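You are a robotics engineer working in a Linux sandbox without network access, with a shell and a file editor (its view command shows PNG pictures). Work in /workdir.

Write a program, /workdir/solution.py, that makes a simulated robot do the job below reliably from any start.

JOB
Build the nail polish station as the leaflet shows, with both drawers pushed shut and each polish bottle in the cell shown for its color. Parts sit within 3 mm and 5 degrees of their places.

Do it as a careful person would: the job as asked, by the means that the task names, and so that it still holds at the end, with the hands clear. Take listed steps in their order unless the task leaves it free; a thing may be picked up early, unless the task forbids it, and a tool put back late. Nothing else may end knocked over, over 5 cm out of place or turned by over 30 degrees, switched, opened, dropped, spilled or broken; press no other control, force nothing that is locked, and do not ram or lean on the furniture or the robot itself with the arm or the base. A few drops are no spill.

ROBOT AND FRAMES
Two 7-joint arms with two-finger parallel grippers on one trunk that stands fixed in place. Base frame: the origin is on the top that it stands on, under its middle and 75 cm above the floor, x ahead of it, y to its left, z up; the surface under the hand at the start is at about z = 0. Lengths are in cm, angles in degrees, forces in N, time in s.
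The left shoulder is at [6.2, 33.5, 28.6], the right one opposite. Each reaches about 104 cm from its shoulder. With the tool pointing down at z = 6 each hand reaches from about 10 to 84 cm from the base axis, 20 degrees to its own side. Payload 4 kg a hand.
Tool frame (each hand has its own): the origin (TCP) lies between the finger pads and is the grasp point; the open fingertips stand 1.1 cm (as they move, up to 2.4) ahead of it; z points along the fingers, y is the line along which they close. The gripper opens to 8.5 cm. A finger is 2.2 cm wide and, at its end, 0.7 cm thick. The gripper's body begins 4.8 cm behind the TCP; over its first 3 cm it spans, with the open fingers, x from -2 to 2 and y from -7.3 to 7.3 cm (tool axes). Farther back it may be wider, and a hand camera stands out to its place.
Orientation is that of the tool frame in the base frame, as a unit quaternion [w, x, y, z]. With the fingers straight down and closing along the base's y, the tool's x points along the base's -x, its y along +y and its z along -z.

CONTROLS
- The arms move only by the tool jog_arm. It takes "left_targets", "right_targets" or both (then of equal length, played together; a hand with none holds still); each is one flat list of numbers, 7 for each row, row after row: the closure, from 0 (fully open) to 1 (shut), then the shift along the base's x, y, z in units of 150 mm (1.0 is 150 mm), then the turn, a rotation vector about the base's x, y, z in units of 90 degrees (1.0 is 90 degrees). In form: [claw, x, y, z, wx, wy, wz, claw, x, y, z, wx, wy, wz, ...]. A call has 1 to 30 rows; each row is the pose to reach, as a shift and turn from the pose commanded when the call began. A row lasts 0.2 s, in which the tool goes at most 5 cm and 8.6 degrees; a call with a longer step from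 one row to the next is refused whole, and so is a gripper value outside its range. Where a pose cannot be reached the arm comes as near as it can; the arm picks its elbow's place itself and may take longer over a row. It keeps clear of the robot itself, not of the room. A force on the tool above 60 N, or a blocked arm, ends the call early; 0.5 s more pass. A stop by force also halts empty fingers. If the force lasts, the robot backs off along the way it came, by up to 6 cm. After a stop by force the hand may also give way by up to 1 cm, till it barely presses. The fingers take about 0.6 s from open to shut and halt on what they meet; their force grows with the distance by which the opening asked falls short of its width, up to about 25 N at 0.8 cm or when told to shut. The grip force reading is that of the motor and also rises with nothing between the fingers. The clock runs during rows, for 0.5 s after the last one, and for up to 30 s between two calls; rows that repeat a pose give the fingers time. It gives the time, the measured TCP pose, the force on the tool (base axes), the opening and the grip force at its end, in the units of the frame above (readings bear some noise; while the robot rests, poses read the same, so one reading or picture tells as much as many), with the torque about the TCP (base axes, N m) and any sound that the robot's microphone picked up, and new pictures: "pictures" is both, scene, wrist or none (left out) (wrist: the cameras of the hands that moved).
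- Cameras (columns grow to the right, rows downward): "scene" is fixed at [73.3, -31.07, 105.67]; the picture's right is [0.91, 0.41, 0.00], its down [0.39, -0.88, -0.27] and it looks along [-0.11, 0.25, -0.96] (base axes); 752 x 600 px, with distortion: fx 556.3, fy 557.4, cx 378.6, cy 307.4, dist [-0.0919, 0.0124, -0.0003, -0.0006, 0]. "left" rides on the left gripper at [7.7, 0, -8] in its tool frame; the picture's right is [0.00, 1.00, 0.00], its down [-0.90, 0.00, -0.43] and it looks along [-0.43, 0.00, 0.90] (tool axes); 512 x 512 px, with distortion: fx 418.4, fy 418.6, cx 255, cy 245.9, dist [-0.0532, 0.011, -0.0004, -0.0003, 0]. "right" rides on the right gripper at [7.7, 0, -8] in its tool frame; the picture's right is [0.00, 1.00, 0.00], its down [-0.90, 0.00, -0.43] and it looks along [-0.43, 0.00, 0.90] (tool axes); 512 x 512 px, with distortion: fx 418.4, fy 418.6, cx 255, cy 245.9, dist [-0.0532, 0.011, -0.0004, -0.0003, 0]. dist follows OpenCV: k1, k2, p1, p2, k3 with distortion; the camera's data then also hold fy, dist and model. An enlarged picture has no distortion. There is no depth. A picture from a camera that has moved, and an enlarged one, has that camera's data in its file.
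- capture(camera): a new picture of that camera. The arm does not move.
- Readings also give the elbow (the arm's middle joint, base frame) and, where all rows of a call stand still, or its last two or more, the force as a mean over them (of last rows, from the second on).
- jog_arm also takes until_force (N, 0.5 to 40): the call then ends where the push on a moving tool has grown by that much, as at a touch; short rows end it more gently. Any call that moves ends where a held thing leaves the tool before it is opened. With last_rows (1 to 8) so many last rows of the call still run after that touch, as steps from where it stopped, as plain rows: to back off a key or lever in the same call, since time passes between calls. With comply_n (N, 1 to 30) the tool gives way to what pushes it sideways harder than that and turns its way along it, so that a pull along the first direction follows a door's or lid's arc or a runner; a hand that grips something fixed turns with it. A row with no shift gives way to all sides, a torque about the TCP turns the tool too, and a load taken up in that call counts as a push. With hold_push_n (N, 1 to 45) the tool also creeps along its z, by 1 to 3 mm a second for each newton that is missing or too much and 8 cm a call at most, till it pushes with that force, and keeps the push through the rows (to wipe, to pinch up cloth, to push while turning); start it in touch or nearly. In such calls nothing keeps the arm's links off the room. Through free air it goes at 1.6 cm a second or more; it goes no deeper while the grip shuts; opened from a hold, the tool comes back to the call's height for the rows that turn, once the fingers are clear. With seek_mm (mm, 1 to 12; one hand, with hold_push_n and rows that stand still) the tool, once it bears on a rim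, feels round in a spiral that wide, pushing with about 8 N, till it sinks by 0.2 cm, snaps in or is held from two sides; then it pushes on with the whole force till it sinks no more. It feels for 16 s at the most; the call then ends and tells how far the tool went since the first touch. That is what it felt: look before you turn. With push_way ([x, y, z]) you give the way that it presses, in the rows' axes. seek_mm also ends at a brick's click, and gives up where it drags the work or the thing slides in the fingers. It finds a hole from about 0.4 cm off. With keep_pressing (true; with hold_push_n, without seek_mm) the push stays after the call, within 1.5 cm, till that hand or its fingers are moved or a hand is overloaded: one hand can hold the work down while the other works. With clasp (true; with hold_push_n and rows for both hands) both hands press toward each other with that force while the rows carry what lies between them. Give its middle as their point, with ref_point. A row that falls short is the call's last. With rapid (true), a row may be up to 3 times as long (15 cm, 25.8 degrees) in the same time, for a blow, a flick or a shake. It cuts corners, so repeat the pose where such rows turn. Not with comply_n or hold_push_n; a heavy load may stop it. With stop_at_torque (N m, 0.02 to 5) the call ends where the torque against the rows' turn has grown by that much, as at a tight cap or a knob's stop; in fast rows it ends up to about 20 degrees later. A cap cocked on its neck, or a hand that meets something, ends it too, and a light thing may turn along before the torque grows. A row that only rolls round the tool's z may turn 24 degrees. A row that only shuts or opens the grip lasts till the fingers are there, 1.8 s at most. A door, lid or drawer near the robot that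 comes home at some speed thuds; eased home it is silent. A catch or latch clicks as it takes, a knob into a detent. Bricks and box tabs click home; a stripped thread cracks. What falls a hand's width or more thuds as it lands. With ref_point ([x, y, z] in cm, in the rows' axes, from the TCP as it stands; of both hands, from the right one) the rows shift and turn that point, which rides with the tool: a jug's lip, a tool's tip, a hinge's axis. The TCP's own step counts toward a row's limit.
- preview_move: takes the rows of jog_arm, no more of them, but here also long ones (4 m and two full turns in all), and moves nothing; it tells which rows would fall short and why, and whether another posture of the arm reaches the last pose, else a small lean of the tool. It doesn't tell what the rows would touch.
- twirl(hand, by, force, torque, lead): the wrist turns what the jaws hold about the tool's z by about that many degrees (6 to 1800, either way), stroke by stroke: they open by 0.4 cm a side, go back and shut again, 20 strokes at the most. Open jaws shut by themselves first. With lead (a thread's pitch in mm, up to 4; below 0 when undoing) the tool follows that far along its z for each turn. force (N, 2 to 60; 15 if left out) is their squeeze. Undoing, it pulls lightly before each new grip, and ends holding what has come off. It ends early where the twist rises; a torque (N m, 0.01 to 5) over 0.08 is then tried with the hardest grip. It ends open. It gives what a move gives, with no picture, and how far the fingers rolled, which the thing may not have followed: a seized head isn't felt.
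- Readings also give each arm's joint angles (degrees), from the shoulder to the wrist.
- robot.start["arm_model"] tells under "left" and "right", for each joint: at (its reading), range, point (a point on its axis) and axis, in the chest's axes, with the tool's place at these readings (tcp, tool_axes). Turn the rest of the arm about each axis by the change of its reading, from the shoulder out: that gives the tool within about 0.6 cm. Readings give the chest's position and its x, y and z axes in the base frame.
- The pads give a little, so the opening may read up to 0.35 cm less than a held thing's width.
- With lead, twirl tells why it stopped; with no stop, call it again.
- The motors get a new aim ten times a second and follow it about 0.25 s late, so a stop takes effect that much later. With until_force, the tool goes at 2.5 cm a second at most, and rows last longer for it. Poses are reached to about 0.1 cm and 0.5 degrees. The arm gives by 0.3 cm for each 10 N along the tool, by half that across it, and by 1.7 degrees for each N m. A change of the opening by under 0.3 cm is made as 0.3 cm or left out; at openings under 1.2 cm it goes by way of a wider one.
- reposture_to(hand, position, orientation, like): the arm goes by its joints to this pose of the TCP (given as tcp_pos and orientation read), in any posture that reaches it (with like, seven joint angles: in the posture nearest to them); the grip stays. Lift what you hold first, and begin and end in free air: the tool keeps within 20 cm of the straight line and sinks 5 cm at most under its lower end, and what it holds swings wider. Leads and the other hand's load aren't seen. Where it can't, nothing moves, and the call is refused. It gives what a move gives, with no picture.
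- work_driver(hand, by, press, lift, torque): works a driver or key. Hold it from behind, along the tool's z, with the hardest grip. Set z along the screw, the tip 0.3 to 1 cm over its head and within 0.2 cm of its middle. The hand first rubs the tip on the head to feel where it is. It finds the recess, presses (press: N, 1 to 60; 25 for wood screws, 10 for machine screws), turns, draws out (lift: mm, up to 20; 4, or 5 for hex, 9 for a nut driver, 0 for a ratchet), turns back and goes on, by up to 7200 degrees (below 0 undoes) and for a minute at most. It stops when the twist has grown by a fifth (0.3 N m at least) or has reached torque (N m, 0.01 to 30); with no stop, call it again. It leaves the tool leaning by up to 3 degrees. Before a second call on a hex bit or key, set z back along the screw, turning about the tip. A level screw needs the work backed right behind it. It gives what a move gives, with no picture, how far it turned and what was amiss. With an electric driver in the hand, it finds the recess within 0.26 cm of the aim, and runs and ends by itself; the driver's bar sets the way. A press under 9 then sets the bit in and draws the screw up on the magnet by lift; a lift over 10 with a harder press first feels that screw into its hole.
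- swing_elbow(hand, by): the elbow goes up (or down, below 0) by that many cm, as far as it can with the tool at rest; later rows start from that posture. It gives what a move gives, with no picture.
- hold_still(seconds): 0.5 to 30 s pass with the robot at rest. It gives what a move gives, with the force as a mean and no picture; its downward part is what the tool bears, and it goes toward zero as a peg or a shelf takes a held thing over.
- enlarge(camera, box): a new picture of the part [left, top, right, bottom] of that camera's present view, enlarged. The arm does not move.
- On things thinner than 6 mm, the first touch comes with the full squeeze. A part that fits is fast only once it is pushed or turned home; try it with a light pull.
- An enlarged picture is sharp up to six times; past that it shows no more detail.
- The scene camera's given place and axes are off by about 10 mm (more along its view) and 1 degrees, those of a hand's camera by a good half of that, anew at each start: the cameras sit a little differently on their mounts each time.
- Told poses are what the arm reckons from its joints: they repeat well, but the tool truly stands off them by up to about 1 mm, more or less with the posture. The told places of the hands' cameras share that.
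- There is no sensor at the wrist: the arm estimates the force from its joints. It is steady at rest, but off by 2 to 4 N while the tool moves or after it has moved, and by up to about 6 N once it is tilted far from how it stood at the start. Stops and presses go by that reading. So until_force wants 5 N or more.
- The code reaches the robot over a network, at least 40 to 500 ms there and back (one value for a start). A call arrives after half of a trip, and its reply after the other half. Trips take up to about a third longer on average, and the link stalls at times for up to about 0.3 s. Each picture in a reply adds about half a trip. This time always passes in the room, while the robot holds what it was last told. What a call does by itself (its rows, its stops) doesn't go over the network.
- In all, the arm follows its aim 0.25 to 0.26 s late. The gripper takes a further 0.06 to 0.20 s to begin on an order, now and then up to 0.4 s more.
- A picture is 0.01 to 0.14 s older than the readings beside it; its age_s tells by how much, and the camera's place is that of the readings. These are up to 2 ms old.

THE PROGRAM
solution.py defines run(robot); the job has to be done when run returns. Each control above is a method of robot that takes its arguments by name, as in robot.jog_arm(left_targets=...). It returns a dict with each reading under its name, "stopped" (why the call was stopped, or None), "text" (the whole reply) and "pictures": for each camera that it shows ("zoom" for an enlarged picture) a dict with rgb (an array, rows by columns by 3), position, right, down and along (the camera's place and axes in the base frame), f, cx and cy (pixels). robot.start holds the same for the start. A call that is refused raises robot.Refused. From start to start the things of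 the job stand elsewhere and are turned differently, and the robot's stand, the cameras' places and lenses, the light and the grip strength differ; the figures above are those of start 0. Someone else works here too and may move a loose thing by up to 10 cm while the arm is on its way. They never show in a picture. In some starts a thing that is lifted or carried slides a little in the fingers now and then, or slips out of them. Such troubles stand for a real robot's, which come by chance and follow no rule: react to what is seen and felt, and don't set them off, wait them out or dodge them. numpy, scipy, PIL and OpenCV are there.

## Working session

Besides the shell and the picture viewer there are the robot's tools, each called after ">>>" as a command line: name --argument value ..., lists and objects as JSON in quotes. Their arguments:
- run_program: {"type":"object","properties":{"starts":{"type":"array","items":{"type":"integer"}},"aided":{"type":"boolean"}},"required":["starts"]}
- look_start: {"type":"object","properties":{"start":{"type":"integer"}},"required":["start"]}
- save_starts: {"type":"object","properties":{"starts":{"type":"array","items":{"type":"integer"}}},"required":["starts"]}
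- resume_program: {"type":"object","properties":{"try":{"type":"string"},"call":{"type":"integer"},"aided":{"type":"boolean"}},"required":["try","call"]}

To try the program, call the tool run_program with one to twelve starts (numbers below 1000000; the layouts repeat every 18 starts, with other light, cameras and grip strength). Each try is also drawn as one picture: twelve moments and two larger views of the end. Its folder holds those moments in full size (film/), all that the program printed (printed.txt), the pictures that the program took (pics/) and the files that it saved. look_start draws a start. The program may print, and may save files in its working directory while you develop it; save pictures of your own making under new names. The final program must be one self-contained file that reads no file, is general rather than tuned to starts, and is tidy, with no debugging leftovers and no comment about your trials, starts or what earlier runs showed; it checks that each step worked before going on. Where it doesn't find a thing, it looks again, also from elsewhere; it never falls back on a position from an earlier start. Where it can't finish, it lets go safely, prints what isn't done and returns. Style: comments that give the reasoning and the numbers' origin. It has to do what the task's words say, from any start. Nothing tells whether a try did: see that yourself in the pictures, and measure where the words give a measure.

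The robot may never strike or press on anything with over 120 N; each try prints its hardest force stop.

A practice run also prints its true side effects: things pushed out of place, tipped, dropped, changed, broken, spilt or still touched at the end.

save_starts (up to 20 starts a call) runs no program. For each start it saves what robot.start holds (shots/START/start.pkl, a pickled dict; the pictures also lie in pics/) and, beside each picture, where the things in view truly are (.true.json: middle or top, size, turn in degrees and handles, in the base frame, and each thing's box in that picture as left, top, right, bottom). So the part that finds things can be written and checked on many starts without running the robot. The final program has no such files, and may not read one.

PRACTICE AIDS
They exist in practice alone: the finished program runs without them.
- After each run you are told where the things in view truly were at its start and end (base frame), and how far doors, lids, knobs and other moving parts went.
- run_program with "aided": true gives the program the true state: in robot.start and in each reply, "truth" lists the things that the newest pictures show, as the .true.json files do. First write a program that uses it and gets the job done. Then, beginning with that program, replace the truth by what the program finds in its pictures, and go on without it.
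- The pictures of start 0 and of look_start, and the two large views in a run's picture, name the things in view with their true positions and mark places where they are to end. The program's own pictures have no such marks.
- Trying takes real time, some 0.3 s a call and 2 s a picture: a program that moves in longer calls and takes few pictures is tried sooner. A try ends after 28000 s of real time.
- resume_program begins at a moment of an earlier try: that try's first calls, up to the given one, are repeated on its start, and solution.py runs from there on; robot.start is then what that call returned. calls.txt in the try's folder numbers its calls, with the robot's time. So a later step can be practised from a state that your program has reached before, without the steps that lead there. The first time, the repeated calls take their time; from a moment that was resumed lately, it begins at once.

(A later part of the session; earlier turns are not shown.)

>>> run_program --starts '[86,2000,2071,2074,2076,2014,76,82,89,90,91,92]'

```text
start 86: the program ran to its end; ended at 1282 s after 670 calls; force stops 0; side effects: none; picture: runs/046_start86/film.png
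truly, at the start (base frame, cm): station base middle [54.8, -6.7, 0.9], turned 23.0 degrees; short panel middle [51.8, -43.0, 3.1], turned 90.0 degrees; short panel middle [51.8, -35.0, 3.1], turned 90.0 degrees; short panel middle [51.8, -27.0, 3.1], turned 90.0 degrees; long panel middle [43.5, -33.0, 3.1], turned 90.0 degrees; bamboo tray middle [31.1, 30.6, 2.8], turned -18.0 degrees; small drawer middle [50.2, 18.2, 2.7], turned 93.0 degrees; small drawer middle [49.5, 30.2, 2.7], turned 93.0 degrees; long divider middle [39.5, -33.0, 1.9], turned 90.0 degrees; short divider middle [51.8, -39.0, 1.9], turned 90.0 degrees; short divider middle [51.8, -31.0, 1.9], turned 90.0 degrees; short divider middle [51.8, -23.0, 1.9], turned 90.0 degrees; polish bottle middle [61.2, -30.0, 4.8], turned 90.0 degrees; polish bottle middle [59.1, 33.7, 4.4], turned 93.0 degrees; polish bottle middle [62.3, 21.2, 4.4], turned 127.0 degrees; polish bottle middle [61.2, -42.0, 4.8], turned 90.0 degrees
truly, at the end (base frame, cm): station base middle [54.8, -6.7, 0.9], turned 23.0 degrees; short panel middle [51.8, -43.0, 3.1], turned 90.0 degrees; short panel middle [51.8, -35.0, 3.1], turned 90.0 degrees; short panel middle [51.8, -27.0, 3.1], turned 90.0 degrees; long panel middle [43.5, -33.0, 3.1], turned 90.0 degrees; bamboo tray middle [31.1, 30.6, 2.8], turned -18.0 degrees; small drawer middle [50.2, 18.2, 2.7], turned 93.0 degrees; small drawer middle [49.5, 30.2, 2.7], turned 93.0 degrees; long divider middle [39.5, -33.0, 1.9], turned 90.0 degrees; short divider middle [51.8, -39.0, 1.9], turned 90.0 degrees; short divider middle [51.8, -31.0, 1.9], turned 90.0 degrees; short divider middle [51.8, -23.0, 1.9], turned 90.0 degrees; polish bottle middle [61.2, -30.0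, 4.8], turned 90.0 degrees; polish bottle middle [59.1, 33.7, 4.4], turned 93.0 degrees; polish bottle middle [62.3, 21.2, 4.4], turned 127.0 degrees; polish bottle middle [61.2, -42.0, 4.8], turned 90.0 degrees
the middle panel: the short panel is never where it was last seen
the middle panel: the short panel is never where it was last seen
the middle panel: the short panel is never where it was last seen
the middle panel: the short panel is never where it was last seen
the middle panel: the short panel is never where it was last seen
the middle panel: the short panel is never where it was last seen
the middle panel: the short panel is never where it was last seen
the middle panel: the short panel is never where it was last seen
the middle panel: the short panel is never where it was last seen
the middle panel: the short panel is never where it was last seen
Not done: the middle panel, room for the drawers, room round the base, the left panel, the right panel, the long panel, the tray, the first drawer, the second drawer, the long divider, the left divider, the middle divider, the right divider, the teal bottle, the blue bottle, the purple bottle, the pink bottle, the red bottle, the orange bottle, the yellow bottle, the green bottle, the mirror, the last look
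FAILED the middle panel real 1314 cpu 89

start 2000: the program ran to its end; ended at 1278 s after 706 calls; force stops 0; side effects: none; picture: runs/046_start2000/film.png
truly, at the start (base frame, cm): station base middle [54.3, -3.4, 0.9], turned -165.0 degrees; short panel middle [81.2, -29.1, 3.1], turned 135.0 degrees; short panel middle [75.5, -23.5, 3.1], turned 135.0 degrees; short panel middle [69.9, -17.8, 3.1], turned 135.0 degrees; long panel middle [68.2, -27.9, 3.1], turned 135.0 degrees; bamboo tray middle [18.2, 11.5, 2.8], turned -29.0 degrees; small drawer middle [38.7, 13.2, 2.7], turned 135.0 degrees; small drawer middle [30.2, 21.7, 2.7], turned 135.0 degrees; long divider middle [65.4, -30.8, 1.9], turned 135.0 degrees; short divider middle [78.3, -26.3, 1.9], turned 135.0 degrees; short divider middle [72.7, -20.6, 1.9], turned 135.0 degrees; short divider middle [67.0, -15.0, 1.9], turned 135.0 degrees; polish bottle middle [78.6, -13.3, 4.8], turned 135.0 degrees; polish bottle middle [20.6, 31.2, 1.7], turned 44.0 degrees; polish bottle middle [47.4, 22.5, 4.4], turned 113.0 degrees; polish bottle middle [86.8, -30.1, 3.6], turned 148.0 degrees
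truly, at the end (base frame, cm): station base middle [54.3, -3.4, 0.9], turned -165.0 degrees; short panel middle [45.8, -5.8, 3.5], turned -165.0 degrees; short panel middle [62.9, -1.2, 3.5], turned -165.0 degrees; short panel middle [54.3, -3.5, 3.5], turned -165.0 degrees; long panel middle [55.7, -8.7, 3.5], turned -165.0 degrees; bamboo tray middle [54.5, -4.0, 7.8], turned -165.0 degrees; small drawer middle [58.4, -1.8, 3.7], turned -165.0 degrees; small drawer middle [49.9, -4.1, 3.7], turned -165.0 degrees; long divider middle [54.3, -3.0, 8.3], turned -165.0 degrees; short divider middle [50.2, -4.1, 8.3], turned -165.0 degrees; short divider middle [54.3, -3.0, 8.3], turned -165.0 degrees; short divider middle [58.4, -1.9, 8.3], turned -165.0 degrees; polish bottle middle [59.8, 0.7, 10.4], turned 180.0 degrees; polish bottle middle [55.8, -0.5, 10.4], turned 15.0 degrees; polish bottle middle [51.7, -1.5, 10.4], turned 52.0 degrees; polish bottle middle [47.7, -2.6, 10.4], turned 148.0 degrees
the orange bottle: no grip on the orange bottle suits both where it is and where it goes
DONE real 2278 cpu 270

start 2071: the program ran to its end; ended at 1312 s after 709 calls; force stops 0; side effects: none; picture: runs/046_start2071/film.png
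truly, at the start (base frame, cm): station base middle [48.9, -4.7, 0.9], turned 70.0 degrees; short panel middle [81.2, -29.1, 3.1], turned 135.0 degrees; short panel middle [75.5, -23.5, 3.1], turned 135.0 degrees; short panel middle [69.9, -17.8, 3.1], turned 135.0 degrees; long panel middle [68.2, -27.9, 3.1], turned 135.0 degrees; bamboo tray middle [24.7, 8.1, 2.8], turned 137.0 degrees; small drawer middle [38.4, 13.9, 2.7], turned 137.0 degrees; small drawer middle [29.6, 22.1, 2.7], turned 137.0 degrees; long divider middle [65.4, -30.8, 1.9], turned 135.0 degrees; short divider middle [78.3, -26.3, 1.9], turned 135.0 degrees; short divider middle [72.7, -20.6, 1.9], turned 135.0 degrees; short divider middle [67.0, -15.0, 1.9], turned 135.0 degrees; polish bottle middle [78.6, -13.3, 4.8], turned 135.0 degrees; polish bottle middle [36.4, 32.6, 4.4], turned -125.0 degrees; polish bottle middle [46.2, 20.0, 4.4], turned -32.0 degrees; polish bottle middle [81.4, -35.0, 3.6], turned 139.0 degrees
truly, at the end (base frame, cm): station base middle [47.6, -4.3, 0.9], turned 70.0 degrees; short panel middle [50.5, 4.1, 3.5], turned -110.0 degrees; short panel middle [44.5, -12.5, 3.5], turned 70.0 degrees; short panel middle [47.5, -4.2, 3.5], turned 70.0 degrees; bamboo tray middle [47.0, -3.9, 7.8], turned 70.0 degrees; small drawer middle [46.5, -8.6, 3.7], turned 70.0 degrees; small drawer middle [49.5, -0.3, 3.7], turned 70.0 degrees; long divider middle [48.0, -4.3, 8.3], turned 70.0 degrees; short divider middle [49.4, -0.3, 8.3], turned -110.0 degrees; short divider middle [48.0, -4.3, 8.3], turned 70.0 degrees; short divider middle [46.5, -8.2, 8.3], turned 70.0 degrees; polish bottle middle [47.8, -10.9, 10.4], turned 115.0 degrees; polish bottle middle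 [49.1, -6.9, 10.4], turned -176.0 degrees; polish bottle middle [50.6, -3.0, 10.4], turned -52.0 degrees; polish bottle middle [52.2, 0.9, 10.4], turned 59.0 degrees; polish bottle middle [43.8, -9.6, 10.4], turned 59.0 degrees
the teal bottle: no grip on the teal bottle suits both where it is and where it goes
the purple bottle: no grip on the purple bottle suits both where it is and where it goes
DONE real 2296 cpu 269

start 2074: the program ran to its end; ended at 783 s after 454 calls; force stops 0; side effects: none; picture: runs/046_start2074/film.png
truly, at the start (base frame, cm): station base middle [48.8, -5.1, 0.9], turned 25.0 degrees; short panel middle [81.2, -29.1, 3.1], turned 135.0 degrees; short panel middle [75.5, -23.5, 3.1], turned 135.0 degrees; short panel middle [69.9, -17.8, 3.1], turned 135.0 degrees; long panel middle [68.2, -27.9, 3.1], turned 135.0 degrees; bamboo tray middle [14.7, 7.8, 2.8], turned -47.0 degrees; small drawer middle [35.3, 11.8, 2.7], turned -101.0 degrees; small drawer middle [24.4, 27.9, 2.5], turned -142.0 degrees; long divider middle [65.4, -30.8, 1.9], turned 135.0 degrees; short divider middle [78.3, -26.3, 1.9], turned 135.0 degrees; short divider middle [72.7, -20.6, 1.9], turned 135.0 degrees; short divider middle [67.0, -15.0, 1.9], turned 135.0 degrees; polish bottle middle [76.7, -9.8, 4.8], turned -130.0 degrees; polish bottle middle [32.2, 32.6, 4.4], turned -41.0 degrees; polish bottle middle [45.4, 23.9, 4.4], turned -152.0 degrees; polish bottle middle [83.7, -34.2, 3.6], turned 99.0 degrees
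truly, at the end (base frame, cm): station base middle [47.1, -5.5, 0.9], turned 23.0 degrees; short panel middle [55.2, -2.0, 3.5], turned -157.0 degrees; short panel middle [39.0, -8.8, 3.5], turned -158.0 degrees; short panel middle [47.1, -5.4, 3.5], turned -157.0 degrees; long panel middle [45.0, -0.3, 3.5], turned -157.0 degrees; bamboo tray middle [46.8, -4.6, 8.0], turned 23.0 degrees; small drawer middle [107.6, 43.1, -73.1], turned 164.0 degrees; small drawer middle [24.4, 27.9, 2.5], turned -142.0 degrees; long divider middle [65.4, -30.8, 1.9], turned 135.0 degrees; short divider middle [78.3, -26.3, 1.9], turned 135.0 degrees; short divider middle [72.7, -20.6, 1.9], turned 135.0 degrees; short divider middle [67.0, -15.0, 1.9], turned 135.0 degrees; polish bottle middle [76.7, -9.8, 4.8], turned -130.0 degrees; polish bottle middle [32.2, 32.6, 4.4], turned -41.0 degrees; polish bottle middle [45.4, 23.9, 4.4], turned -152.0 degrees; polish bottle middle [83.7, -34.2, 3.6], turned 99.0 degrees
the first drawer: the drawer does not go in
the first drawer: no grip on the drawer suits both where it is and where it goes
the first drawer: the drawer is nowhere to be seen
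the first drawer: no grip on the drawer suits both where it is and where it goes
the first drawer: no grip on the drawer suits both where it is and where it goes
the first drawer: no grip on the drawer suits both where it is and where it goes
the first drawer: no grip on the drawer suits both where it is and where it goes
Not done: the first drawer, the second drawer, the long divider, the left divider, the middle divider, the right divider, the teal bottle, the blue bottle, the purple bottle, the pink bottle, the red bottle, the orange bottle, the yellow bottle, the green bottle, the mirror, the last look
FAILED the first drawer real 1293 cpu 190

start 2076: the program ran to its end; ended at 1430 s after 741 calls; force stops 0; side effects: none; picture: runs/046_start2076/film.png
truly, at the start (base frame, cm): station base middle [46.6, -1.2, 0.9], turned 35.0 degrees; short panel middle [74.1, -22.1, 3.1], turned 135.0 degrees; short panel middle [68.4, -16.4, 3.1], turned 135.0 degrees; short panel middle [62.8, -10.7, 3.1], turned 135.0 degrees; long panel middle [61.2, -20.9, 3.1], turned 135.0 degrees; bamboo tray middle [17.8, 15.0, 2.8], turned 135.0 degrees; small drawer middle [31.6, 20.3, 2.7], turned 135.0 degrees; small drawer middle [25.0, 30.5, 2.7], turned 126.0 degrees; long divider middle [58.3, -23.7, 1.9], turned 135.0 degrees; short divider middle [71.3, -19.2, 1.9], turned 135.0 degrees; short divider middle [65.6, -13.6, 1.9], turned 135.0 degrees; short divider middle [60.0, -7.9, 1.9], turned 135.0 degrees; polish bottle middle [71.6, -6.2, 4.8], turned 135.0 degrees; polish bottle middle [15.2, 32.7, 3.6], turned -27.0 degrees; polish bottle middle [39.7, 29.3, 4.4], turned 91.0 degrees; polish bottle middle [87.8, -21.4, 1.7],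 turned 43.0 degrees
truly, at the end (base frame, cm): station base middle [43.7, 3.1, 0.9], turned 44.0 degrees; short panel middle [50.0, 9.3, 3.5], turned -136.0 degrees; short panel middle [37.3, -2.9, 3.5], turned -136.0 degrees; short panel middle [43.6, 3.2, 3.5], turned -136.0 degrees; bamboo tray middle [43.3, 3.7, 7.8], turned 44.0 degrees; small drawer middle [40.9, -0.3, 3.7], turned 44.0 degrees; small drawer middle [47.2, 5.8, 3.7], turned 44.0 degrees; long divider middle [44.0, 2.9, 8.3], turned -136.0 degrees; short divider middle [47.1, 5.8, 8.3], turned -136.0 degrees; short divider middle [44.0, 3.0, 8.3], turned -136.0 degrees; short divider middle [40.9, -0.1, 8.3], turned -136.0 degrees; polish bottle middle [40.9, -3.0, 10.4], turned 179.0 degrees; polish bottle middle [43.9, -0.1, 10.4], turned -13.0 degrees; polish bottle middle [47.0, 2.8, 10.4], turned 44.0 degrees; polish bottle middle [50.1, 5.8, 10.4], turned -142.0 degrees; polish bottle middle [38.0, 0.1, 10.4], turned 111.0 degrees
the green bottle: no grip on the green bottle suits both where it is and where it goes
DONE real 2407 cpu 263

start 2014: the program ran to its end; ended at 1426 s after 767 calls; force stops 0; side effects: none; picture: runs/046_start2014/film.png
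truly, at the start (base frame, cm): station base middle [54.7, -2.4, 0.9], turned -18.0 degrees; short panel middle [81.2, -29.1, 3.1], turned 135.0 degrees; short panel middle [75.5, -23.5, 3.1], turned 135.0 degrees; short panel middle [69.9, -17.8, 3.1], turned 135.0 degrees; long panel middle [68.2, -27.9, 3.1], turned 135.0 degrees; bamboo tray middle [18.4, 6.8, 2.8], turned 44.0 degrees; small drawer middle [38.7, 13.2, 2.7], turned 135.0 degrees; small drawer middle [30.2, 21.7, 2.7], turned 135.0 degrees; long divider middle [65.4, -30.8, 1.9], turned 135.0 degrees; short divider middle [78.3, -26.3, 1.9], turned 135.0 degrees; short divider middle [72.7, -20.6, 1.9], turned 135.0 degrees; short divider middle [67.0, -15.0, 1.9], turned 135.0 degrees; polish bottle middle [78.6, -13.3, 4.8], turned 135.0 degrees; polish bottle middle [29.6, 39.5, 1.7], turned -130.0 degrees; polish bottle middle [43.5, 22.3, 4.4], turned 135.0 degrees; polish bottle middle [88.0, -35.2, 1.7], turned -137.0 degrees
truly, at the end (base frame, cm): station base middle [54.7, -2.4, 0.9], turned -18.0 degrees; short panel middle [63.2, -5.0, 3.5], turned 162.0 degrees; long panel middle [56.5, 2.9, 3.5], turned 162.0 degrees; bamboo tray middle [55.0, -1.7, 7.8], turned -18.0 degrees; small drawer middle [58.8, -4.2, 3.7], turned -18.0 degrees; long divider middle [54.7, -2.7, 8.3], turned 162.0 degrees; short divider middle [58.7, -4.0, 8.3], turned 162.0 degrees; short divider middle [54.7, -2.7, 8.3], turned 162.0 degrees; short divider middle [50.6, -1.3, 8.3], turned 162.0 degrees; polish bottle middle [48.0, -2.7, 10.4], turned 132.0 degrees; polish bottle middle [52.0, -4.0, 10.4], turned 127.0 degrees; polish bottle middle [56.0, -5.3, 10.4], turned 85.0 degrees; polish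 bottle middle [60.1, -6.7, 10.4], turned 45.0 degrees; polish bottle middle [49.3, 1.3, 10.4], turned 73.0 degrees; polish bottle middle [53.4, 0.0, 10.4], turned 131.0 degrees; polish bottle middle [57.3, -1.4, 10.4], turned -26.0 degrees
the right divider: the right arm was stopped: stopped in row 5 (right hand): the held thing left the tool; the commanded pose is now the measured one
the red bottle: the right arm was stopped: stopped in row 5 (right hand): the held thing left the tool; the commanded pose is now the measured one
the orange bottle: no grip on the orange bottle suits both where it is and where it goes
the green bottle: no grip on the green bottle suits both where it is and where it goes
DONE real 2441 cpu 290

start 76: the program ran to its end; ended at 1404 s after 717 calls; force stops 0; side effects: none; picture: runs/046_start76/film.png
truly, at the start (base frame, cm): station base middle [48.8, -5.1, 0.9], turned 25.0 degrees; short panel middle [81.2, -29.1, 3.1], turned 135.0 degrees; short panel middle [75.5, -23.5, 3.1], turned 135.0 degrees; short panel middle [69.9, -17.8, 3.1], turned 135.0 degrees; long panel middle [68.2, -27.9, 3.1], turned 135.0 degrees; bamboo tray middle [14.7, 7.8, 2.8], turned -47.0 degrees; small drawer middle [35.3, 11.8, 2.7], turned -101.0 degrees; small drawer middle [24.4, 27.9, 2.5], turned -142.0 degrees; long divider middle [65.4, -30.8, 1.9], turned 135.0 degrees; short divider middle [78.3, -26.3, 1.9], turned 135.0 degrees; short divider middle [72.7, -20.6, 1.9], turned 135.0 degrees; short divider middle [67.0, -15.0, 1.9], turned 135.0 degrees; polish bottle middle [76.7, -9.8, 4.8], turned -130.0 degrees; polish bottle middle [32.2, 32.6, 4.4], turned -41.0 degrees; polish bottle middle [45.4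, 23.9, 4.4], turned -152.0 degrees; polish bottle middle [83.7, -34.2, 3.6], turned 99.0 degrees
truly, at the end (base frame, cm): station base middle [47.7, -2.4, 0.9], turned 33.0 degrees; short panel middle [55.0, 2.6, 3.5], turned -147.0 degrees; bamboo tray middle [47.5, -1.8, 7.8], turned 33.0 degrees; small drawer middle [44.4, -5.1, 3.7], turned 34.0 degrees; small drawer middle [51.7, -0.3, 3.7], turned 33.0 degrees; long divider middle [48.0, -2.6, 8.3], turned -147.0 degrees; short divider middle [51.6, -0.2, 8.3], turned -147.0 degrees; short divider middle [48.1, -2.6, 8.3], turned -147.0 degrees; short divider middle [44.5, -4.9, 8.3], turned -147.0 degrees; polish bottle middle [43.9, -7.8, 10.4], turned -157.0 degrees; polish bottle middle [47.5, -5.4, 10.4], turned -158.0 degrees; polish bottle middle [51.0, -3.2, 10.4], turned -179.0 degrees; polish bottle middle [54.5, -0.8, 10.4], turned 162.0 degrees; polish bottle middle [41.6, -4.3, 10.4], turned -179.0 degrees; polish bottle middle [45.2, -1.9, 10.4], turned 67.0 degrees; polish bottle middle [48.6, 0.3, 10.4], turned 138.0 degrees
the second drawer: no grip on the drawer suits both where it is and where it goes
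the blue bottle: no grip on the blue bottle suits both where it is and where it goes
DONE real 2321 cpu 245

start 82: the program ran to its end; ended at 1334 s after 719 calls; force stops 0; side effects: none; picture: runs/046_start82/film.png
truly, at the start (base frame, cm): station base middle [53.8, -3.7, 0.9], turned 150.0 degrees; short panel middle [81.2, -29.1, 3.1], turned 135.0 degrees; short panel middle [75.5, -23.5, 3.1], turned 135.0 degrees; short panel middle [69.9, -17.8, 3.1], turned 135.0 degrees; long panel middle [68.2, -27.9, 3.1], turned 135.0 degrees; bamboo tray middle [19.4, 5.6, 2.8], turned -131.0 degrees; small drawer middle [44.9, 21.5, 2.7], turned 143.0 degrees; small drawer middle [30.3, 21.8, 2.7], turned 135.0 degrees; long divider middle [65.4, -30.8, 1.9], turned 135.0 degrees; short divider middle [78.3, -26.3, 1.9], turned 135.0 degrees; short divider middle [72.7, -20.6, 1.9], turned 135.0 degrees; short divider middle [67.0, -15.0, 1.9], turned 135.0 degrees; polish bottle middle [78.6, -13.3, 4.8], turned 135.0 degrees; polish bottle middle [16.4, 27.1, 1.7], turned -135.0 degrees; polish bottle middle [28.7, 33.8, 3.6], turned 99.0 degrees; polish bottle middle [87.1, -21.8, 4.8], turned 135.0 degrees
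truly, at the end (base frame, cm): station base middle [53.8, -3.8, 0.9], turned 150.0 degrees; short panel middle [46.1, 0.5, 3.5], turned 150.0 degrees; short panel middle [61.4, -8.2, 3.5], turned 150.0 degrees; short panel middle [53.8, -3.9, 3.5], turned 150.0 degrees; bamboo tray middle [53.6, -4.3, 7.8], turned 150.0 degrees; small drawer middle [57.9, -5.6, 3.7], turned 150.0 degrees; small drawer middle [50.2, -1.2, 3.7], turned 150.0 degrees; long divider middle [54.1, -3.5, 8.3], turned 150.0 degrees; short divider middle [50.4, -1.4, 8.3], turned 150.0 degrees; short divider middle [54.1, -3.5, 8.3], turned 150.0 degrees; short divider middle [57.8, -5.6, 8.3], turned 150.0 degrees; polish bottle middle [60.7, -4.8, 10.4], turned 165.0 degrees; polish bottle middle [57.0, -2.7, 10.4], turned 117.0 degrees; polish bottle middle [53.4, -0.6, 10.4], turned 24.0 degrees; polish bottle middle [49.7, 1.5, 10.4], turned 60.0 degrees; polish bottle middle [58.6, -8.4, 10.4], turned 30.0 degrees
the second drawer: no grip on the drawer suits both where it is and where it goes
the orange bottle: no grip on the orange bottle suits both where it is and where it goes
DONE real 2261 cpu 251

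start 89: the program ran to its end; ended at 1297 s after 706 calls; force stops 0; side effects: none; picture: runs/046_start89/film.png
truly, at the start (base frame, cm): station base middle [49.5, -2.6, 0.9], turned 20.0 degrees; short panel middle [51.8, -43.0, 3.1], turned 90.0 degrees; short panel middle [51.8, -35.0, 3.1], turned 90.0 degrees; short panel middle [51.8, -27.0, 3.1], turned 90.0 degrees; long panel middle [43.5, -33.0, 3.1], turned 90.0 degrees; bamboo tray middle [38.2, 23.0, 2.8], turned 90.0 degrees; small drawer middle [51.7, 17.0, 2.7], turned 90.0 degrees; small drawer middle [52.3, 36.7, 2.6], turned 22.0 degrees; long divider middle [39.5, -33.0, 1.9], turned 90.0 degrees; short divider middle [51.8, -39.0, 1.9], turned 90.0 degrees; short divider middle [51.8, -31.0, 1.9], turned 90.0 degrees; short divider middle [51.8, -23.0, 1.9], turned 90.0 degrees; polish bottle middle [61.2, -30.0, 4.8], turned 90.0 degrees; polish bottle middle [61.5, 32.0, 4.4], turned 90.0 degrees; polish bottle middle [61.5, 20.0, 4.4], turned 90.0 degrees; polish bottle middle [43.2, -45.1, 4.8], turned 36.0 degrees
truly, at the end (base frame, cm): station base middle [49.0, -1.1, 0.9], turned 19.0 degrees; short panel middle [57.4, 1.8, 3.5], turned -161.0 degrees; bamboo tray middle [48.9, -0.4, 7.8], turned 19.0 degrees; small drawer middle [45.1, -3.0, 3.7], turned 19.0 degrees; small drawer middle [53.3, -0.1, 3.7], turned 19.0 degrees; long divider middle [49.3, -1.3, 8.3], turned -161.0 degrees; short divider middle [53.3, 0.1, 8.3], turned -161.0 degrees; short divider middle [49.3, -1.3, 8.3], turned -161.0 degrees; short divider middle [45.3, -2.7, 8.3], turned -161.0 degrees; polish bottle middle [43.9, -5.4, 10.4], turned 154.0 degrees; polish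 bottle middle [48.0, -4.0, 10.4], turned 94.0 degrees; polish bottle middle [51.9, -2.7, 10.4], turned 49.0 degrees; polish bottle middle [56.0, -1.2, 10.4], turned 101.0 degrees; polish bottle middle [42.6, -1.4, 10.4], turned 49.0 degrees; polish bottle middle [46.6, 0.0, 10.4], turned 0.0 degrees; polish bottle middle [50.6, 1.3, 10.4], turned 79.0 degrees
the second drawer: no grip on the drawer suits both where it is and where it goes
DONE real 2238 cpu 258

start 90: the program ran to its end; ended at 1275 s after 709 calls; force stops 0; side effects: none; picture: runs/046_start90/film.png
truly, at the start (base frame, cm): station base middle [51.5, -2.4, 0.9], turned -82.0 degrees; short panel middle [51.8, -43.0, 3.1], turned 90.0 degrees; short panel middle [51.8, -35.0, 3.1], turned 90.0 degrees; short panel middle [51.8, -27.0, 3.1], turned 90.0 degrees; long panel middle [43.5, -33.0, 3.1], turned 90.0 degrees; bamboo tray middle [38.2, 23.0, 2.8], turned 90.0 degrees; small drawer middle [51.7, 17.0, 2.7], turned 90.0 degrees; small drawer middle [53.0, 36.7, 2.6], turned 6.0 degrees; long divider middle [39.5, -33.0, 1.9], turned 90.0 degrees; short divider middle [51.8, -39.0, 1.9], turned 90.0 degrees; short divider middle [51.8, -31.0, 1.9], turned 90.0 degrees; short divider middle [51.8, -23.0, 1.9], turned 90.0 degrees; polish bottle middle [61.1, -27.3, 4.8], turned -125.0 degrees; polish bottle middle [61.5, 32.0, 4.4], turned 90.0 degrees; polish bottle middle [61.5, 20.0, 4.4], turned 90.0 degrees; polish bottle middle [52.8, -49.7, 3.6], turned -80.0 degrees
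truly, at the end (base frame, cm): station base middle [51.5, -2.4, 0.9], turned -82.0 degrees; bamboo tray middle [52.3, -2.2, 7.8], turned -82.0 degrees; small drawer middle [51.7, -6.7, 3.7], turned -82.0 degrees; small drawer middle [50.4, 1.9, 3.7], turned -82.0 degrees; long divider middle [51.3, -2.3, 8.3], turned 98.0 degrees; short divider middle [52.0, -6.5, 8.3], turned 98.0 degrees; short divider middle [51.3, -2.3, 8.3], turned 98.0 degrees; short divider middle [50.7, 1.9, 8.3], turned 98.0 degrees; polish bottle middle [48.3, 3.7, 10.4], turned -89.0 degrees; polish bottle middle [48.9, -0.5, 10.4], turned 98.0 degrees; polish bottle middle [49.5, -4.7, 10.4], turned 53.0 degrees; polish bottle middle [50.1, -8.9, 10.4], turned -26.0 degrees; polish bottle middle [52.5, 4.2, 10.4], turned 83.0 degrees; polish bottle middle [53.1, 0.0, 10.4], turned -157.0 degrees; polish bottle middle [53.7, -4.1, 10.4], turned 84.0 degrees; polish bottle middle [54.3, -8.3, 10.4], turned 170.0 degrees
the blue bottle: no grip on the blue bottle suits both where it is and where it goes
DONE real 2229 cpu 245

start 91: the program ran to its end; ended at 1415 s after 729 calls; force stops 0; side effects: none; picture: runs/046_start91/film.png
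truly, at the start (base frame, cm): station base middle [48.9, -4.7, 0.9], turned 70.0 degrees; short panel middle [81.2, -29.1, 3.1], turned 135.0 degrees; short panel middle [75.5, -23.5, 3.1], turned 135.0 degrees; short panel middle [69.9, -17.8, 3.1], turned 135.0 degrees; long panel middle [68.2, -27.9, 3.1], turned 135.0 degrees; bamboo tray middle [24.7, 8.1, 2.8], turned 137.0 degrees; small drawer middle [38.4, 13.9, 2.7], turned 137.0 degrees; small drawer middle [29.6, 22.1, 2.7], turned 137.0 degrees; long divider middle [65.4, -30.8, 1.9], turned 135.0 degrees; short divider middle [78.3, -26.3, 1.9], turned 135.0 degrees; short divider middle [72.7, -20.6, 1.9], turned 135.0 degrees; short divider middle [67.0, -15.0, 1.9], turned 135.0 degrees; polish bottle middle [78.6, -13.3, 4.8], turned 135.0 degrees; polish bottle middle [36.4, 32.6, 4.4], turned -125.0 degrees; polish bottle middle [46.2, 20.0, 4.4], turned -32.0 degrees; polish bottle middle [81.4, -35.0, 3.6], turned 139.0 degrees
truly, at the end (base frame, cm): station base middle [47.7, -4.3, 0.9], turned 70.0 degrees; short panel middle [50.6, 4.1, 3.5], turned -110.0 degrees; bamboo tray middle [47.1, -4.0, 7.8], turned 70.0 degrees; small drawer middle [46.6, -8.6, 3.7], turned 70.0 degrees; small drawer middle [49.6, -0.3, 3.7], turned 70.0 degrees; long divider middle [48.1, -4.3, 8.3], turned 70.0 degrees; short divider middle [49.5, -0.3, 8.3], turned -110.0 degrees; short divider middle [48.1, -4.3, 8.3], turned -110.0 degrees; short divider middle [46.6, -8.3, 8.3], turned 70.0 degrees; polish bottle middle [47.9, -10.9, 10.4], turned 115.0 degrees; polish bottle middle [49.3, -7.0, 10.4], turned 169.0 degrees; polish bottle middle [50.8, -3.0, 10.4], turned -82.0 degrees; polish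 bottle middle [52.2, 0.9, 10.4], turned 119.0 degrees; polish bottle middle [43.9, -9.5, 10.4], turned 73.0 degrees; polish bottle middle [45.4, -5.5, 10.4], turned -73.0 degrees; polish bottle middle [46.9, -1.6, 10.4], turned 6.0 degrees
the middle divider: the right arm was stopped: stopped in row 5 (right hand): the held thing left the tool; the commanded pose is now the measured one
the teal bottle: no grip on the teal bottle suits both where it is and where it goes
the purple bottle: no grip on the purple bottle suits both where it is and where it goes
DONE real 2454 cpu 273

start 92: the program ran to its end; ended at 1366 s after 697 calls; force stops 0; side effects: none; picture: runs/046_start92/film.png
truly, at the start (base frame, cm): station base middle [54.3, -3.4, 0.9], turned -165.0 degrees; short panel middle [81.2, -29.1, 3.1], turned 135.0 degrees; short panel middle [75.5, -23.5, 3.1], turned 135.0 degrees; short panel middle [69.9, -17.8, 3.1], turned 135.0 degrees; long panel middle [68.2, -27.9, 3.1], turned 135.0 degrees; bamboo tray middle [18.2, 11.5, 2.8], turned -29.0 degrees; small drawer middle [38.7, 13.2, 2.7], turned 135.0 degrees; small drawer middle [30.2, 21.7, 2.7], turned 135.0 degrees; long divider middle [65.4, -30.8, 1.9], turned 135.0 degrees; short divider middle [78.3, -26.3, 1.9], turned 135.0 degrees; short divider middle [72.7, -20.6, 1.9], turned 135.0 degrees; short divider middle [67.0, -15.0, 1.9], turned 135.0 degrees; polish bottle middle [78.6, -13.3, 4.8], turned 135.0 degrees; polish bottle middle [20.6, 31.2, 1.7], turned 44.0 degrees; polish bottle middle [47.4, 22.5, 4.4], turned 113.0 degrees; polish bottle middle [86.8, -30.1, 3.6], turned 148.0 degrees
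truly, at the end (base frame, cm): station base middle [54.3, -3.4, 0.9], turned -165.0 degrees; short panel middle [45.9, -5.9, 3.5], turned -165.0 degrees; short panel middle [62.9, -1.2, 3.5], turned -165.0 degrees; short panel middle [54.4, -3.5, 3.5], turned -165.0 degrees; bamboo tray middle [54.6, -4.1, 7.8], turned -165.0 degrees; small drawer middle [58.4, -1.8, 3.7], turned -165.0 degrees; small drawer middle [49.9, -4.1, 3.7], turned -165.0 degrees; long divider middle [54.4, -3.1, 8.3], turned -165.0 degrees; short divider middle [50.3, -4.3, 8.3], turned -165.0 degrees; short divider middle [54.4, -3.2, 8.3], turned -165.0 degrees; short divider middle [58.5, -2.0, 8.3], turned -165.0 degrees; polish bottle middle [60.0, 0.6, 10.4], turned -164.0 degrees; polish bottle middle [55.8, -0.6, 10.4], turned -132.0 degrees; polish bottle middle [51.8, -1.7, 10.4], turned 53.0 degrees; polish bottle middle [47.8, -2.8, 10.4], turned 149.0 degrees; polish bottle middle [61.0, -3.5, 10.4], turned 166.0 degrees
the orange bottle: no grip on the orange bottle suits both where it is and where it goes
DONE real 2324 cpu 253
```

```bash
cd /workdir; head -40 runs/046_start86/trace.txt | cut -c1-220; ls runs/046_start86/tr | head -30
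```

```text
1 c8 t21 settle base 1.0 778
2 c18 t50 seen base 1.0
3 c18 t50 seen base 0.98
4 c18 t50 seen base 1.0
5 c18 t50 seen base 0.99
6 c18 t50 calibrate base [-0.26 -0.09 0.81 -0.22 -0.21 -0.05] [54.58 -6.6 0.08 0.2 0.27 23.18] [0.96 0.94 0.95 0.99 0.94 0.99 0.98 0.9]
7 c28 t87 seen base 1.0
8 c28 t87 seen base 1.0
9 c28 t87 seen base 1.0
10 c28 t87 seen base 1.0
11 c28 t87 calibrate base [-0.06 0.7 -0.45 -0.14 -0.16 0.19] [54.71 -6.67 -0.05 0.15 -0.05 23.17] [1 1 1 1 1 1 1 0.97]
12 c31 t96 rack rack [0.92 0.35 0.41 0.44 0.36 0.41 0.13 0.17]
13 c34 t96 settle tray 0.97 739
14 c35 t96 settle drawer 0.96 368
15 c36 t96 settle drawer 0.46 193
16 c37 t96 settle drawer 0.47 180
17 c38 t96 settle drawer 0.96 337
18 c38 t96 bottle red bottle 0.0 0.67 0.95
19 c38 t96 bottle red bottle 90.0 0.68 0.87
20 c38 t96 bottle red bottle 90.0 0.59 0.61
21 c39 t96 bottle red bottle 0.0 0.82 0.72
22 c39 t96 bottle red bottle 90.0 0.78 0.8
23 c39 t96 bottle red bottle 90.0 0.64 0.4
24 c39 t96 bottle orange bottle 0.0 0.43 0.87
25 c39 t96 bottle orange bottle 90.0 0.47 0.74
26 c39 t96 bottle orange bottle 90.0 0.43 0.56
27 c40 t96 bottle orange bottle 0.0 0.81 0.83
28 c40 t96 bottle orange bottle 90.0 0.73 0.53
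29 c40 t96 bottle orange bottle 90.0 0.62 0.45
30 c40 t96 bottle yellow bottle 0.0 0.67 1.0
31 c40 t96 bottle yellow bottle 90.0 0.71 0.88
32 c40 t96 bottle yellow bottle 90.0 0.59 0.6
33 c41 t96 bottle yellow bottle 0.0 0.71 1.0
34 c41 t96 bottle yellow bottle 90.0 0.65 0.5
35 c41 t96 bottle yellow bottle 90.0 0.54 0.58
36 c41 t96 bottle green bottle 0.0 0.73 0.91
37 c41 t96 bottle green bottle 90.0 0.73 0.83
38 c41 t96 bottle green bottle 90.0 0.63 0.48
39 c42 t96 bottle green bottle 0.0 0.87 0.88
40 c42 t96 bottle green bottle 90.0 0.84 0.66
001_settle.jpg
006_calibrate.jpg
011_calibrate.jpg
012_rack.jpg
013_settle.jpg
014_settle.jpg
015_settle.jpg
016_settle.jpg
017_settle.jpg
064_gone.jpg
070_gone.jpg
076_gone.jpg
082_gone.jpg
088_gone.jpg
094_gone.jpg
098_trouble.jpg
100_settle.jpg
102_gone.jpg
108_gone.jpg
114_gone.jpg
120_gone.jpg
126_gone.jpg
130_gone.jpg
137_trouble.jpg
139_settle.jpg
141_gone.jpg
145_gone.jpg
149_gone.jpg
155_gone.jpg
161_gone.jpg
```

```bash
cd /workdir && grep -n "" runs/046_start2074/trace.txt | sed -n '/plan tray/,$p' | cut -d: -f2- | grep -v " confirm \| bottle " | cut -c1-200 | head -90
```

```text
187 c186 t372 plan tray left [0.94 4.42 3.81 176.07 -0 -37.42] 1.93
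188 c193 t388 settle tray 0.98 488
189 c193 t388 approach tray 0.8 0.37
190 c194 t390 plan tray left [0.94 4.42 3.81 176.07 -0 -37.42] 1.74
191 c198 t392 settle tray 0.99 496
192 c198 t392 approach tray 0.02 0.04
193 c200 t394 settle tray 1.0 345
194 c200 t394 approach tray 0.06 0.23
195 c202 t398 grip tray 2.85 2.85
196 c211 t412 reconcile base 0.92 0.92 [0 0 0 -0.02 0.01 0.01]
197 c211 t412 measure tray [-0.03 0 -0.08 0.28 -0.03 -0.25] [0.03 -0.03 -0.04 -0.04 0.01 -0.14]
200 c212 t415 CK  over tray
201 c219 t428 reconcile base 0.94 0.93 [0 -0 -0 -0.01 0.01 0.01]
202 c219 t428 measure tray [-0.04 0 -0.08 0.39 -0.06 -0.24] [0.04 -0.04 -0.05 0.02 -0.04 -0.12]
205 c221 t433 lower tray 0.0 0.09 [0.8 -1.9 2.3]
206 c223 t433 measure tray [-0.03 0.01 -0.08 0.45 -0.09 -0.32] [0.03 0.02 -0.09 0.04 -0 -0.05]
209 c223 t433 home tray 0.09 0.07 [-0.02 0.05 0.03 0.32 0.07 -0.14]
210 c227 t439 reconcile base 0.94 0.94 [0 0 0 -0.03 0.01 0.01]
211 c227 t439 verify tray 0.12 0.1 [-0.02 0.08 0.01 0.38 0.03 -0.18]
214 c227 t439 CK  the tray
215 c227 t439 plan drawer left [-3.8 -2.9 3.92 -127.28 127.28 0] 0.23
216 c231 t447 settle drawer 0.92 297
217 c231 t447 approach drawer 0.28 0.16
218 c233 t449 settle drawer 0.9 239
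219 c233 t449 approach drawer 0.27 0.2
220 c235 t453 grip drawer 0.41 0.4
221 c244 t472 measure drawer [0.03 0 -0.01 -0.15 0.23 0.06] [-0.11 -0.05 0.1 0.02 0.03 0.01]
224 c245 t474 CK  over drawer
225 c248 t477 reconcile base 0.86 0.85 [-0 0 0 -0 -0 -0.01]
226 c248 t477 measure drawer [0.16 -0 0.11 0.19 -23.88 0.27] [0.09 -0.06 0.04 0.02 0.11 -0.03]
229 c252 t484 reconcile base 0.83 0.83 [0 -0 0 -0 0 0]
230 c252 t484 measure drawer [0.16 0 0.11 -0.13 -23.73 0.03] [0.02 0.02 0.05 0.02 -0.01 -0.02]
233 c252 t484 enter drawer [-0.02 -0.07 0.03 -0.04 0.29 0.08] [2.2 -1.5 -4]
234 c255 t488 reconcile base 0.75 0.75 [0.06 -0.03 0.01 -0.03 -0.03 -0.08]
235 c255 t488 measure drawer [0.23 0 -0.01 -0.12 -23.51 0.03] [-0.02 0.01 0.07 0.09 -0.13 -0.11]
238 c255 t488 enter drawer [0.09 -2.11 0.29 0.47 -0.01 0.76] [-0.1 -0.9 -4.7]
239 c260 t493 reconcile base 0.77 0.78 [-0 -0.01 0 -0.01 0.01 0.04]
240 c260 t493 measure drawer [0.27 0 -0.08 -0.18 -23.81 0.01] [-0 0.03 0.02 0.01 -0.04 -0.03]
243 c264 t501 reconcile base 0.83 0.83 [-0 -0 0 -0 0.01 0.01]
244 c264 t501 measure drawer [0.22 0 0.01 -0.13 -23.6 0.01] [0.01 -0.02 0.04 0.03 0.05 0.01]
247 c264 t501 enter drawer [0.01 0.33 0.23 -1.86 -0.21 -0.01] [1.7 -3.6 -3.8]
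248 c267 t505 reconcile base 0.77 0.78 [-0 -0.06 0.02 -0.05 0.03 0.11]
249 c267 t505 measure drawer [0.27 0 -0.09 -0.26 -23.44 -0.06] [0.01 0.03 0.05 0.04 -0.15 -0.12]
252 c267 t505 enter drawer [0.07 -2.32 0.4 -0 -0.1 0.22] [-0.1 -2.3 -4.4]
253 c270 t510 reconcile base 0.76 0.77 [0.01 -0.08 0.02 -0.04 0.06 0.28]
254 c270 t510 measure drawer [0.29 0 -0.1 -0.21 -23.79 -0.06] [0.03 0.01 -0.03 0 -0.07 -0.05]
257 c274 t516 reconcile base 0.9 0.93 [-0.02 -0.03 0.01 -0.01 0.15 0.49]
258 c274 t516 measure drawer [0.25 0 -0.05 -0.04 -23.37 0] [0 0.01 -0.02 0.02 0.03 -0]
261 c274 t516 enter drawer [-0.13 0.58 0.33 -1.69 -0.51 -0.63] [2.9 -3.3 -2.1]
262 c277 t520 reconcile base 0.77 0.76 [0 -0.02 0.01 -0.01 0.02 0.07]
263 c277 t520 measure drawer [0.26 0 -0.06 -0.21 -23.46 -0.06] [0 0.02 -0.01 0.02 -0.07 -0.04]
266 c277 t520 enter drawer [-0.08 -2.37 0.4 -0.27 -0.17 0.21] [2.2 -4.2 -3.2]
267 c280 t524 reconcile base 0.81 0.81 [-0 -0.01 0 -0 -0 0.01]
268 c280 t524 measure drawer [0.26 0 -0.05 -0.32 -23.73 -0.11] [0.04 0.02 -0.06 -0.02 0.01 -0.02]
271 c284 t530 reconcile base 0.96 0.96 [0 -0 0 -0 -0 -0.01]
272 c284 t530 measure drawer [0.24 0 -0.03 -0.08 -23.72 0.07] [0.01 -0.01 -0.01 0.01 0.05 0.06]
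275 c284 t530 enter drawer [0.08 0.16 0.31 -0.69 -0.54 -0.23] [4.4 -3.2 -1]
276 c287 t534 reconcile base 0.83 0.83 [0 0 -0 0 -0 -0]
277 c287 t534 measure drawer [0.21 0 0.03 -0.09 -23.64 0.1] [0.02 0 0.02 -0 0.04 0.03]
280 c287 t534 enter drawer [0.12 -1.49 0.04 -0.04 -0.56 0.13] [3.1 -4 -2.1]
281 c290 t538 measure drawer [0.24 0 0.01 -0.13 -24.21 0.02] [-0 0.02 -0.01 -0.05 0.02 -0]
284 c294 t542 measure drawer [0.24 0 0.02 -0.09 -24.98 0] [-0.01 -0.03 -0.01 0 0.01 0]
287 c294 t542 enter drawer [0.01 -2.47 0.15 0.46 -0 0.25] [0.3 -1.7 -2.1]
288 c297 t544 measure drawer [0.25 0 0 -0.14 -25.04 -0] [-0.02 -0.02 0 -0.01 0.01 -0]
291 c301 t549 measure drawer [0.24 0.01 0.02 -0.11 -25.08 -0.11] [-0.01 0.04 -0.01 -0.01 0.02 0.03]
294 c301 t549 enter drawer [-0.13 -1.62 0.1 0.46 0.13 0.49] [0.7 -0.2 0.1]
295 c303 t552 trouble  the drawer does not go in
296 c303 t552 CK  trouble
297 c311 t570 settle base 0.74 1108
298 c312 t570 trouble  no grip on the drawer suits both where it is and where it goes
299 c312 t570 CK  trouble
300 c319 t588 settle drawer 0.0 0
301 c320 t588 settle drawer 0.0 0
302 c321 t588 settle drawer 0.17 18
303 c322 t588 settle drawer 0.0 0
304 c323 t588 settle drawer 0.0 0
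305 c324 t588 settle drawer 0.0 0
306 c328 t597 settle drawer 0.52 251
307 c329 t597 settle drawer 0.55 227
308 c333 t606 settle drawer 0.42 348
309 c334 t606 settle drawer 0.42 368
310 c335 t606 settle drawer 0.35 352
311 c336 t606 settle drawer 0.35 368
312 c337 t606 settle drawer 0.49 260
313 c338 t606 settle drawer 0.42 297
314 c342 t616 settle drawer 0.0 32
315 c343 t616 settle drawer 0.0 19
316 c344 t616 settle drawer 0.16 230
317 c345 t616 settle drawer 0.15 232
318 c346 t616 settle drawer 0.0 25
```

```bash
cd /workdir && sed -n 58,80p runs/046_start86/trace.txt | cut -c1-200; grep -n "" runs/046_start2074/trace.txt | sed -n '/^318/,$p' | cut -d: -f2- | grep -v " confirm \| bottle \| settle " | cut -c1-200 | head -40; cat cat.py; ls runs/046_start2074/tr | sed -n '60,140p' | tr '\n' ' '
```

```text
58 c45 t96 bottle purple bottle 90.0 0.66 0.38
59 c45 t96 bottle purple bottle 90.0 0.81 0.88
60 c56 t135 bottle pink bottle 0.0 0.44 0.85
61 c57 t135 bottle pink bottle 0.0 0.47 0.91
62 c57 t135 CK  finding the parts
63 c57 t135 plan short panel right [-0 0 5.41 0 180 0] 0.31
64 c60 t140 gone pink bottle
65 c65 t148 bottle pink bottle 0.0 0.52 0.89
66 c65 t148 bottle pink bottle 90.0 0.36 0.27
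67 c65 t148 bottle pink bottle 90.0 0.36 0.23
68 c66 t148 bottle pink bottle 0.0 0.52 0.78
69 c66 t148 plan short panel right [0 -0 5.41 -180 0 0] 1.82
70 c69 t154 gone pink bottle
71 c74 t162 bottle pink bottle 0.0 0.52 0.88
72 c74 t162 bottle pink bottle 90.0 0.36 0.29
73 c74 t162 bottle pink bottle 90.0 0.35 0.3
74 c75 t162 bottle pink bottle 0.0 0.5 0.79
75 c75 t162 plan short panel left [-0.98 -0 5.2 -176.07 0 -37.42] 2.07
76 c79 t172 gone pink bottle
77 c85 t184 bottle pink bottle 0.0 0.52 0.88
78 c85 t184 bottle pink bottle 90.0 0.36 0.33
79 c85 t184 bottle pink bottle 90.0 0.36 0.3
80 c86 t184 bottle pink bottle 0.0 0.51 0.78
348 c400 t699 trouble  the drawer is nowhere to be seen
349 c400 t699 CK  trouble
381 c450 t762 trouble  no grip on the drawer suits both where it is and where it goes
382 c450 t762 CK  trouble
383 c451 t762 trouble  no grip on the drawer suits both where it is and where it goes
384 c451 t762 CK  trouble
385 c452 t762 trouble  no grip on the drawer suits both where it is and where it goes
386 c452 t762 CK  trouble
387 c453 t762 trouble  no grip on the drawer suits both where it is and where it goes
388 c453 t762 CK  trouble
import sys
from PIL import Image
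f=sys.argv[1:]; ims=[Image.open(n) for n in f]
W=1536 if len(ims)>2 else 1024
sc=0.75 if len(ims)>2 else 1
ims=[i.resize((int(i.width*sc),int(i.height*sc))) for i in ims]
x=y=h=0; pos=[]
for i in ims:
    if x+i.width>W and x: x=0;y+=h;h=0
    pos.append((x,y)); x+=i.width; h=max(h,i.height)
o=Image.new('RGB',(max(p[0]+i.width for p,i in zip(pos,ims)),y+h))
for p,i in zip(pos,ims): o.paste(i,p)
o.save('/workdir/v/a.jpg',quality=88)
281_measure.jpg 284_measure.jpg 288_measure.jpg 291_measure.jpg 295_trouble.jpg 297_settle.jpg 298_trouble.jpg 300_settle.jpg 301_settle.jpg 302_settle.jpg 303_settle.jpg 304_settle.jpg 305_settle.jpg 306_settle.jpg 307_settle.jpg 308_settle.jpg 309_settle.jpg 310_settle.jpg 311_settle.jpg 312_settle.jpg 313_settle.jpg 314_settle.jpg 315_settle.jpg 316_settle.jpg 317_settle.jpg 318_settle.jpg 319_settle.jpg 320_settle.jpg 321_settle.jpg 322_settle.jpg 323_settle.jpg 324_settle.jpg 325_settle.jpg 326_settle.jpg 327_settle.jpg 328_settle.jpg 329_settle.jpg 330_settle.jpg 331_settle.jpg 332_settle.jpg 333_settle.jpg 334_settle.jpg 335_settle.jpg 336_settle.jpg 337_settle.jpg 338_settle.jpg 339_settle.jpg 340_settle.jpg 341_settle.jpg 342_settle.jpg 343_settle.jpg 344_settle.jpg 345_settle.jpg 346_settle.jpg 347_settle.jpg 348_trouble.jpg 350_settle.jpg 351_settle.jpg 352_settle.jpg 353_settle.jpg 354_settle.jpg 355_settle.jpg 356_settle.jpg 357_settle.jpg 358_settle.jpg 359_settle.jpg 360_settle.jpg 361_settle.jpg 362_settle.jpg 363_settle.jpg 364_settle.jpg 365_settle.jpg 366_settle.jpg 367_settle.jpg 368_settle.jpg 369_settle.jpg 370_settle.jpg 371_settle.jpg 372_settle.jpg 373_settle.jpg 374_settle.jpg 
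```

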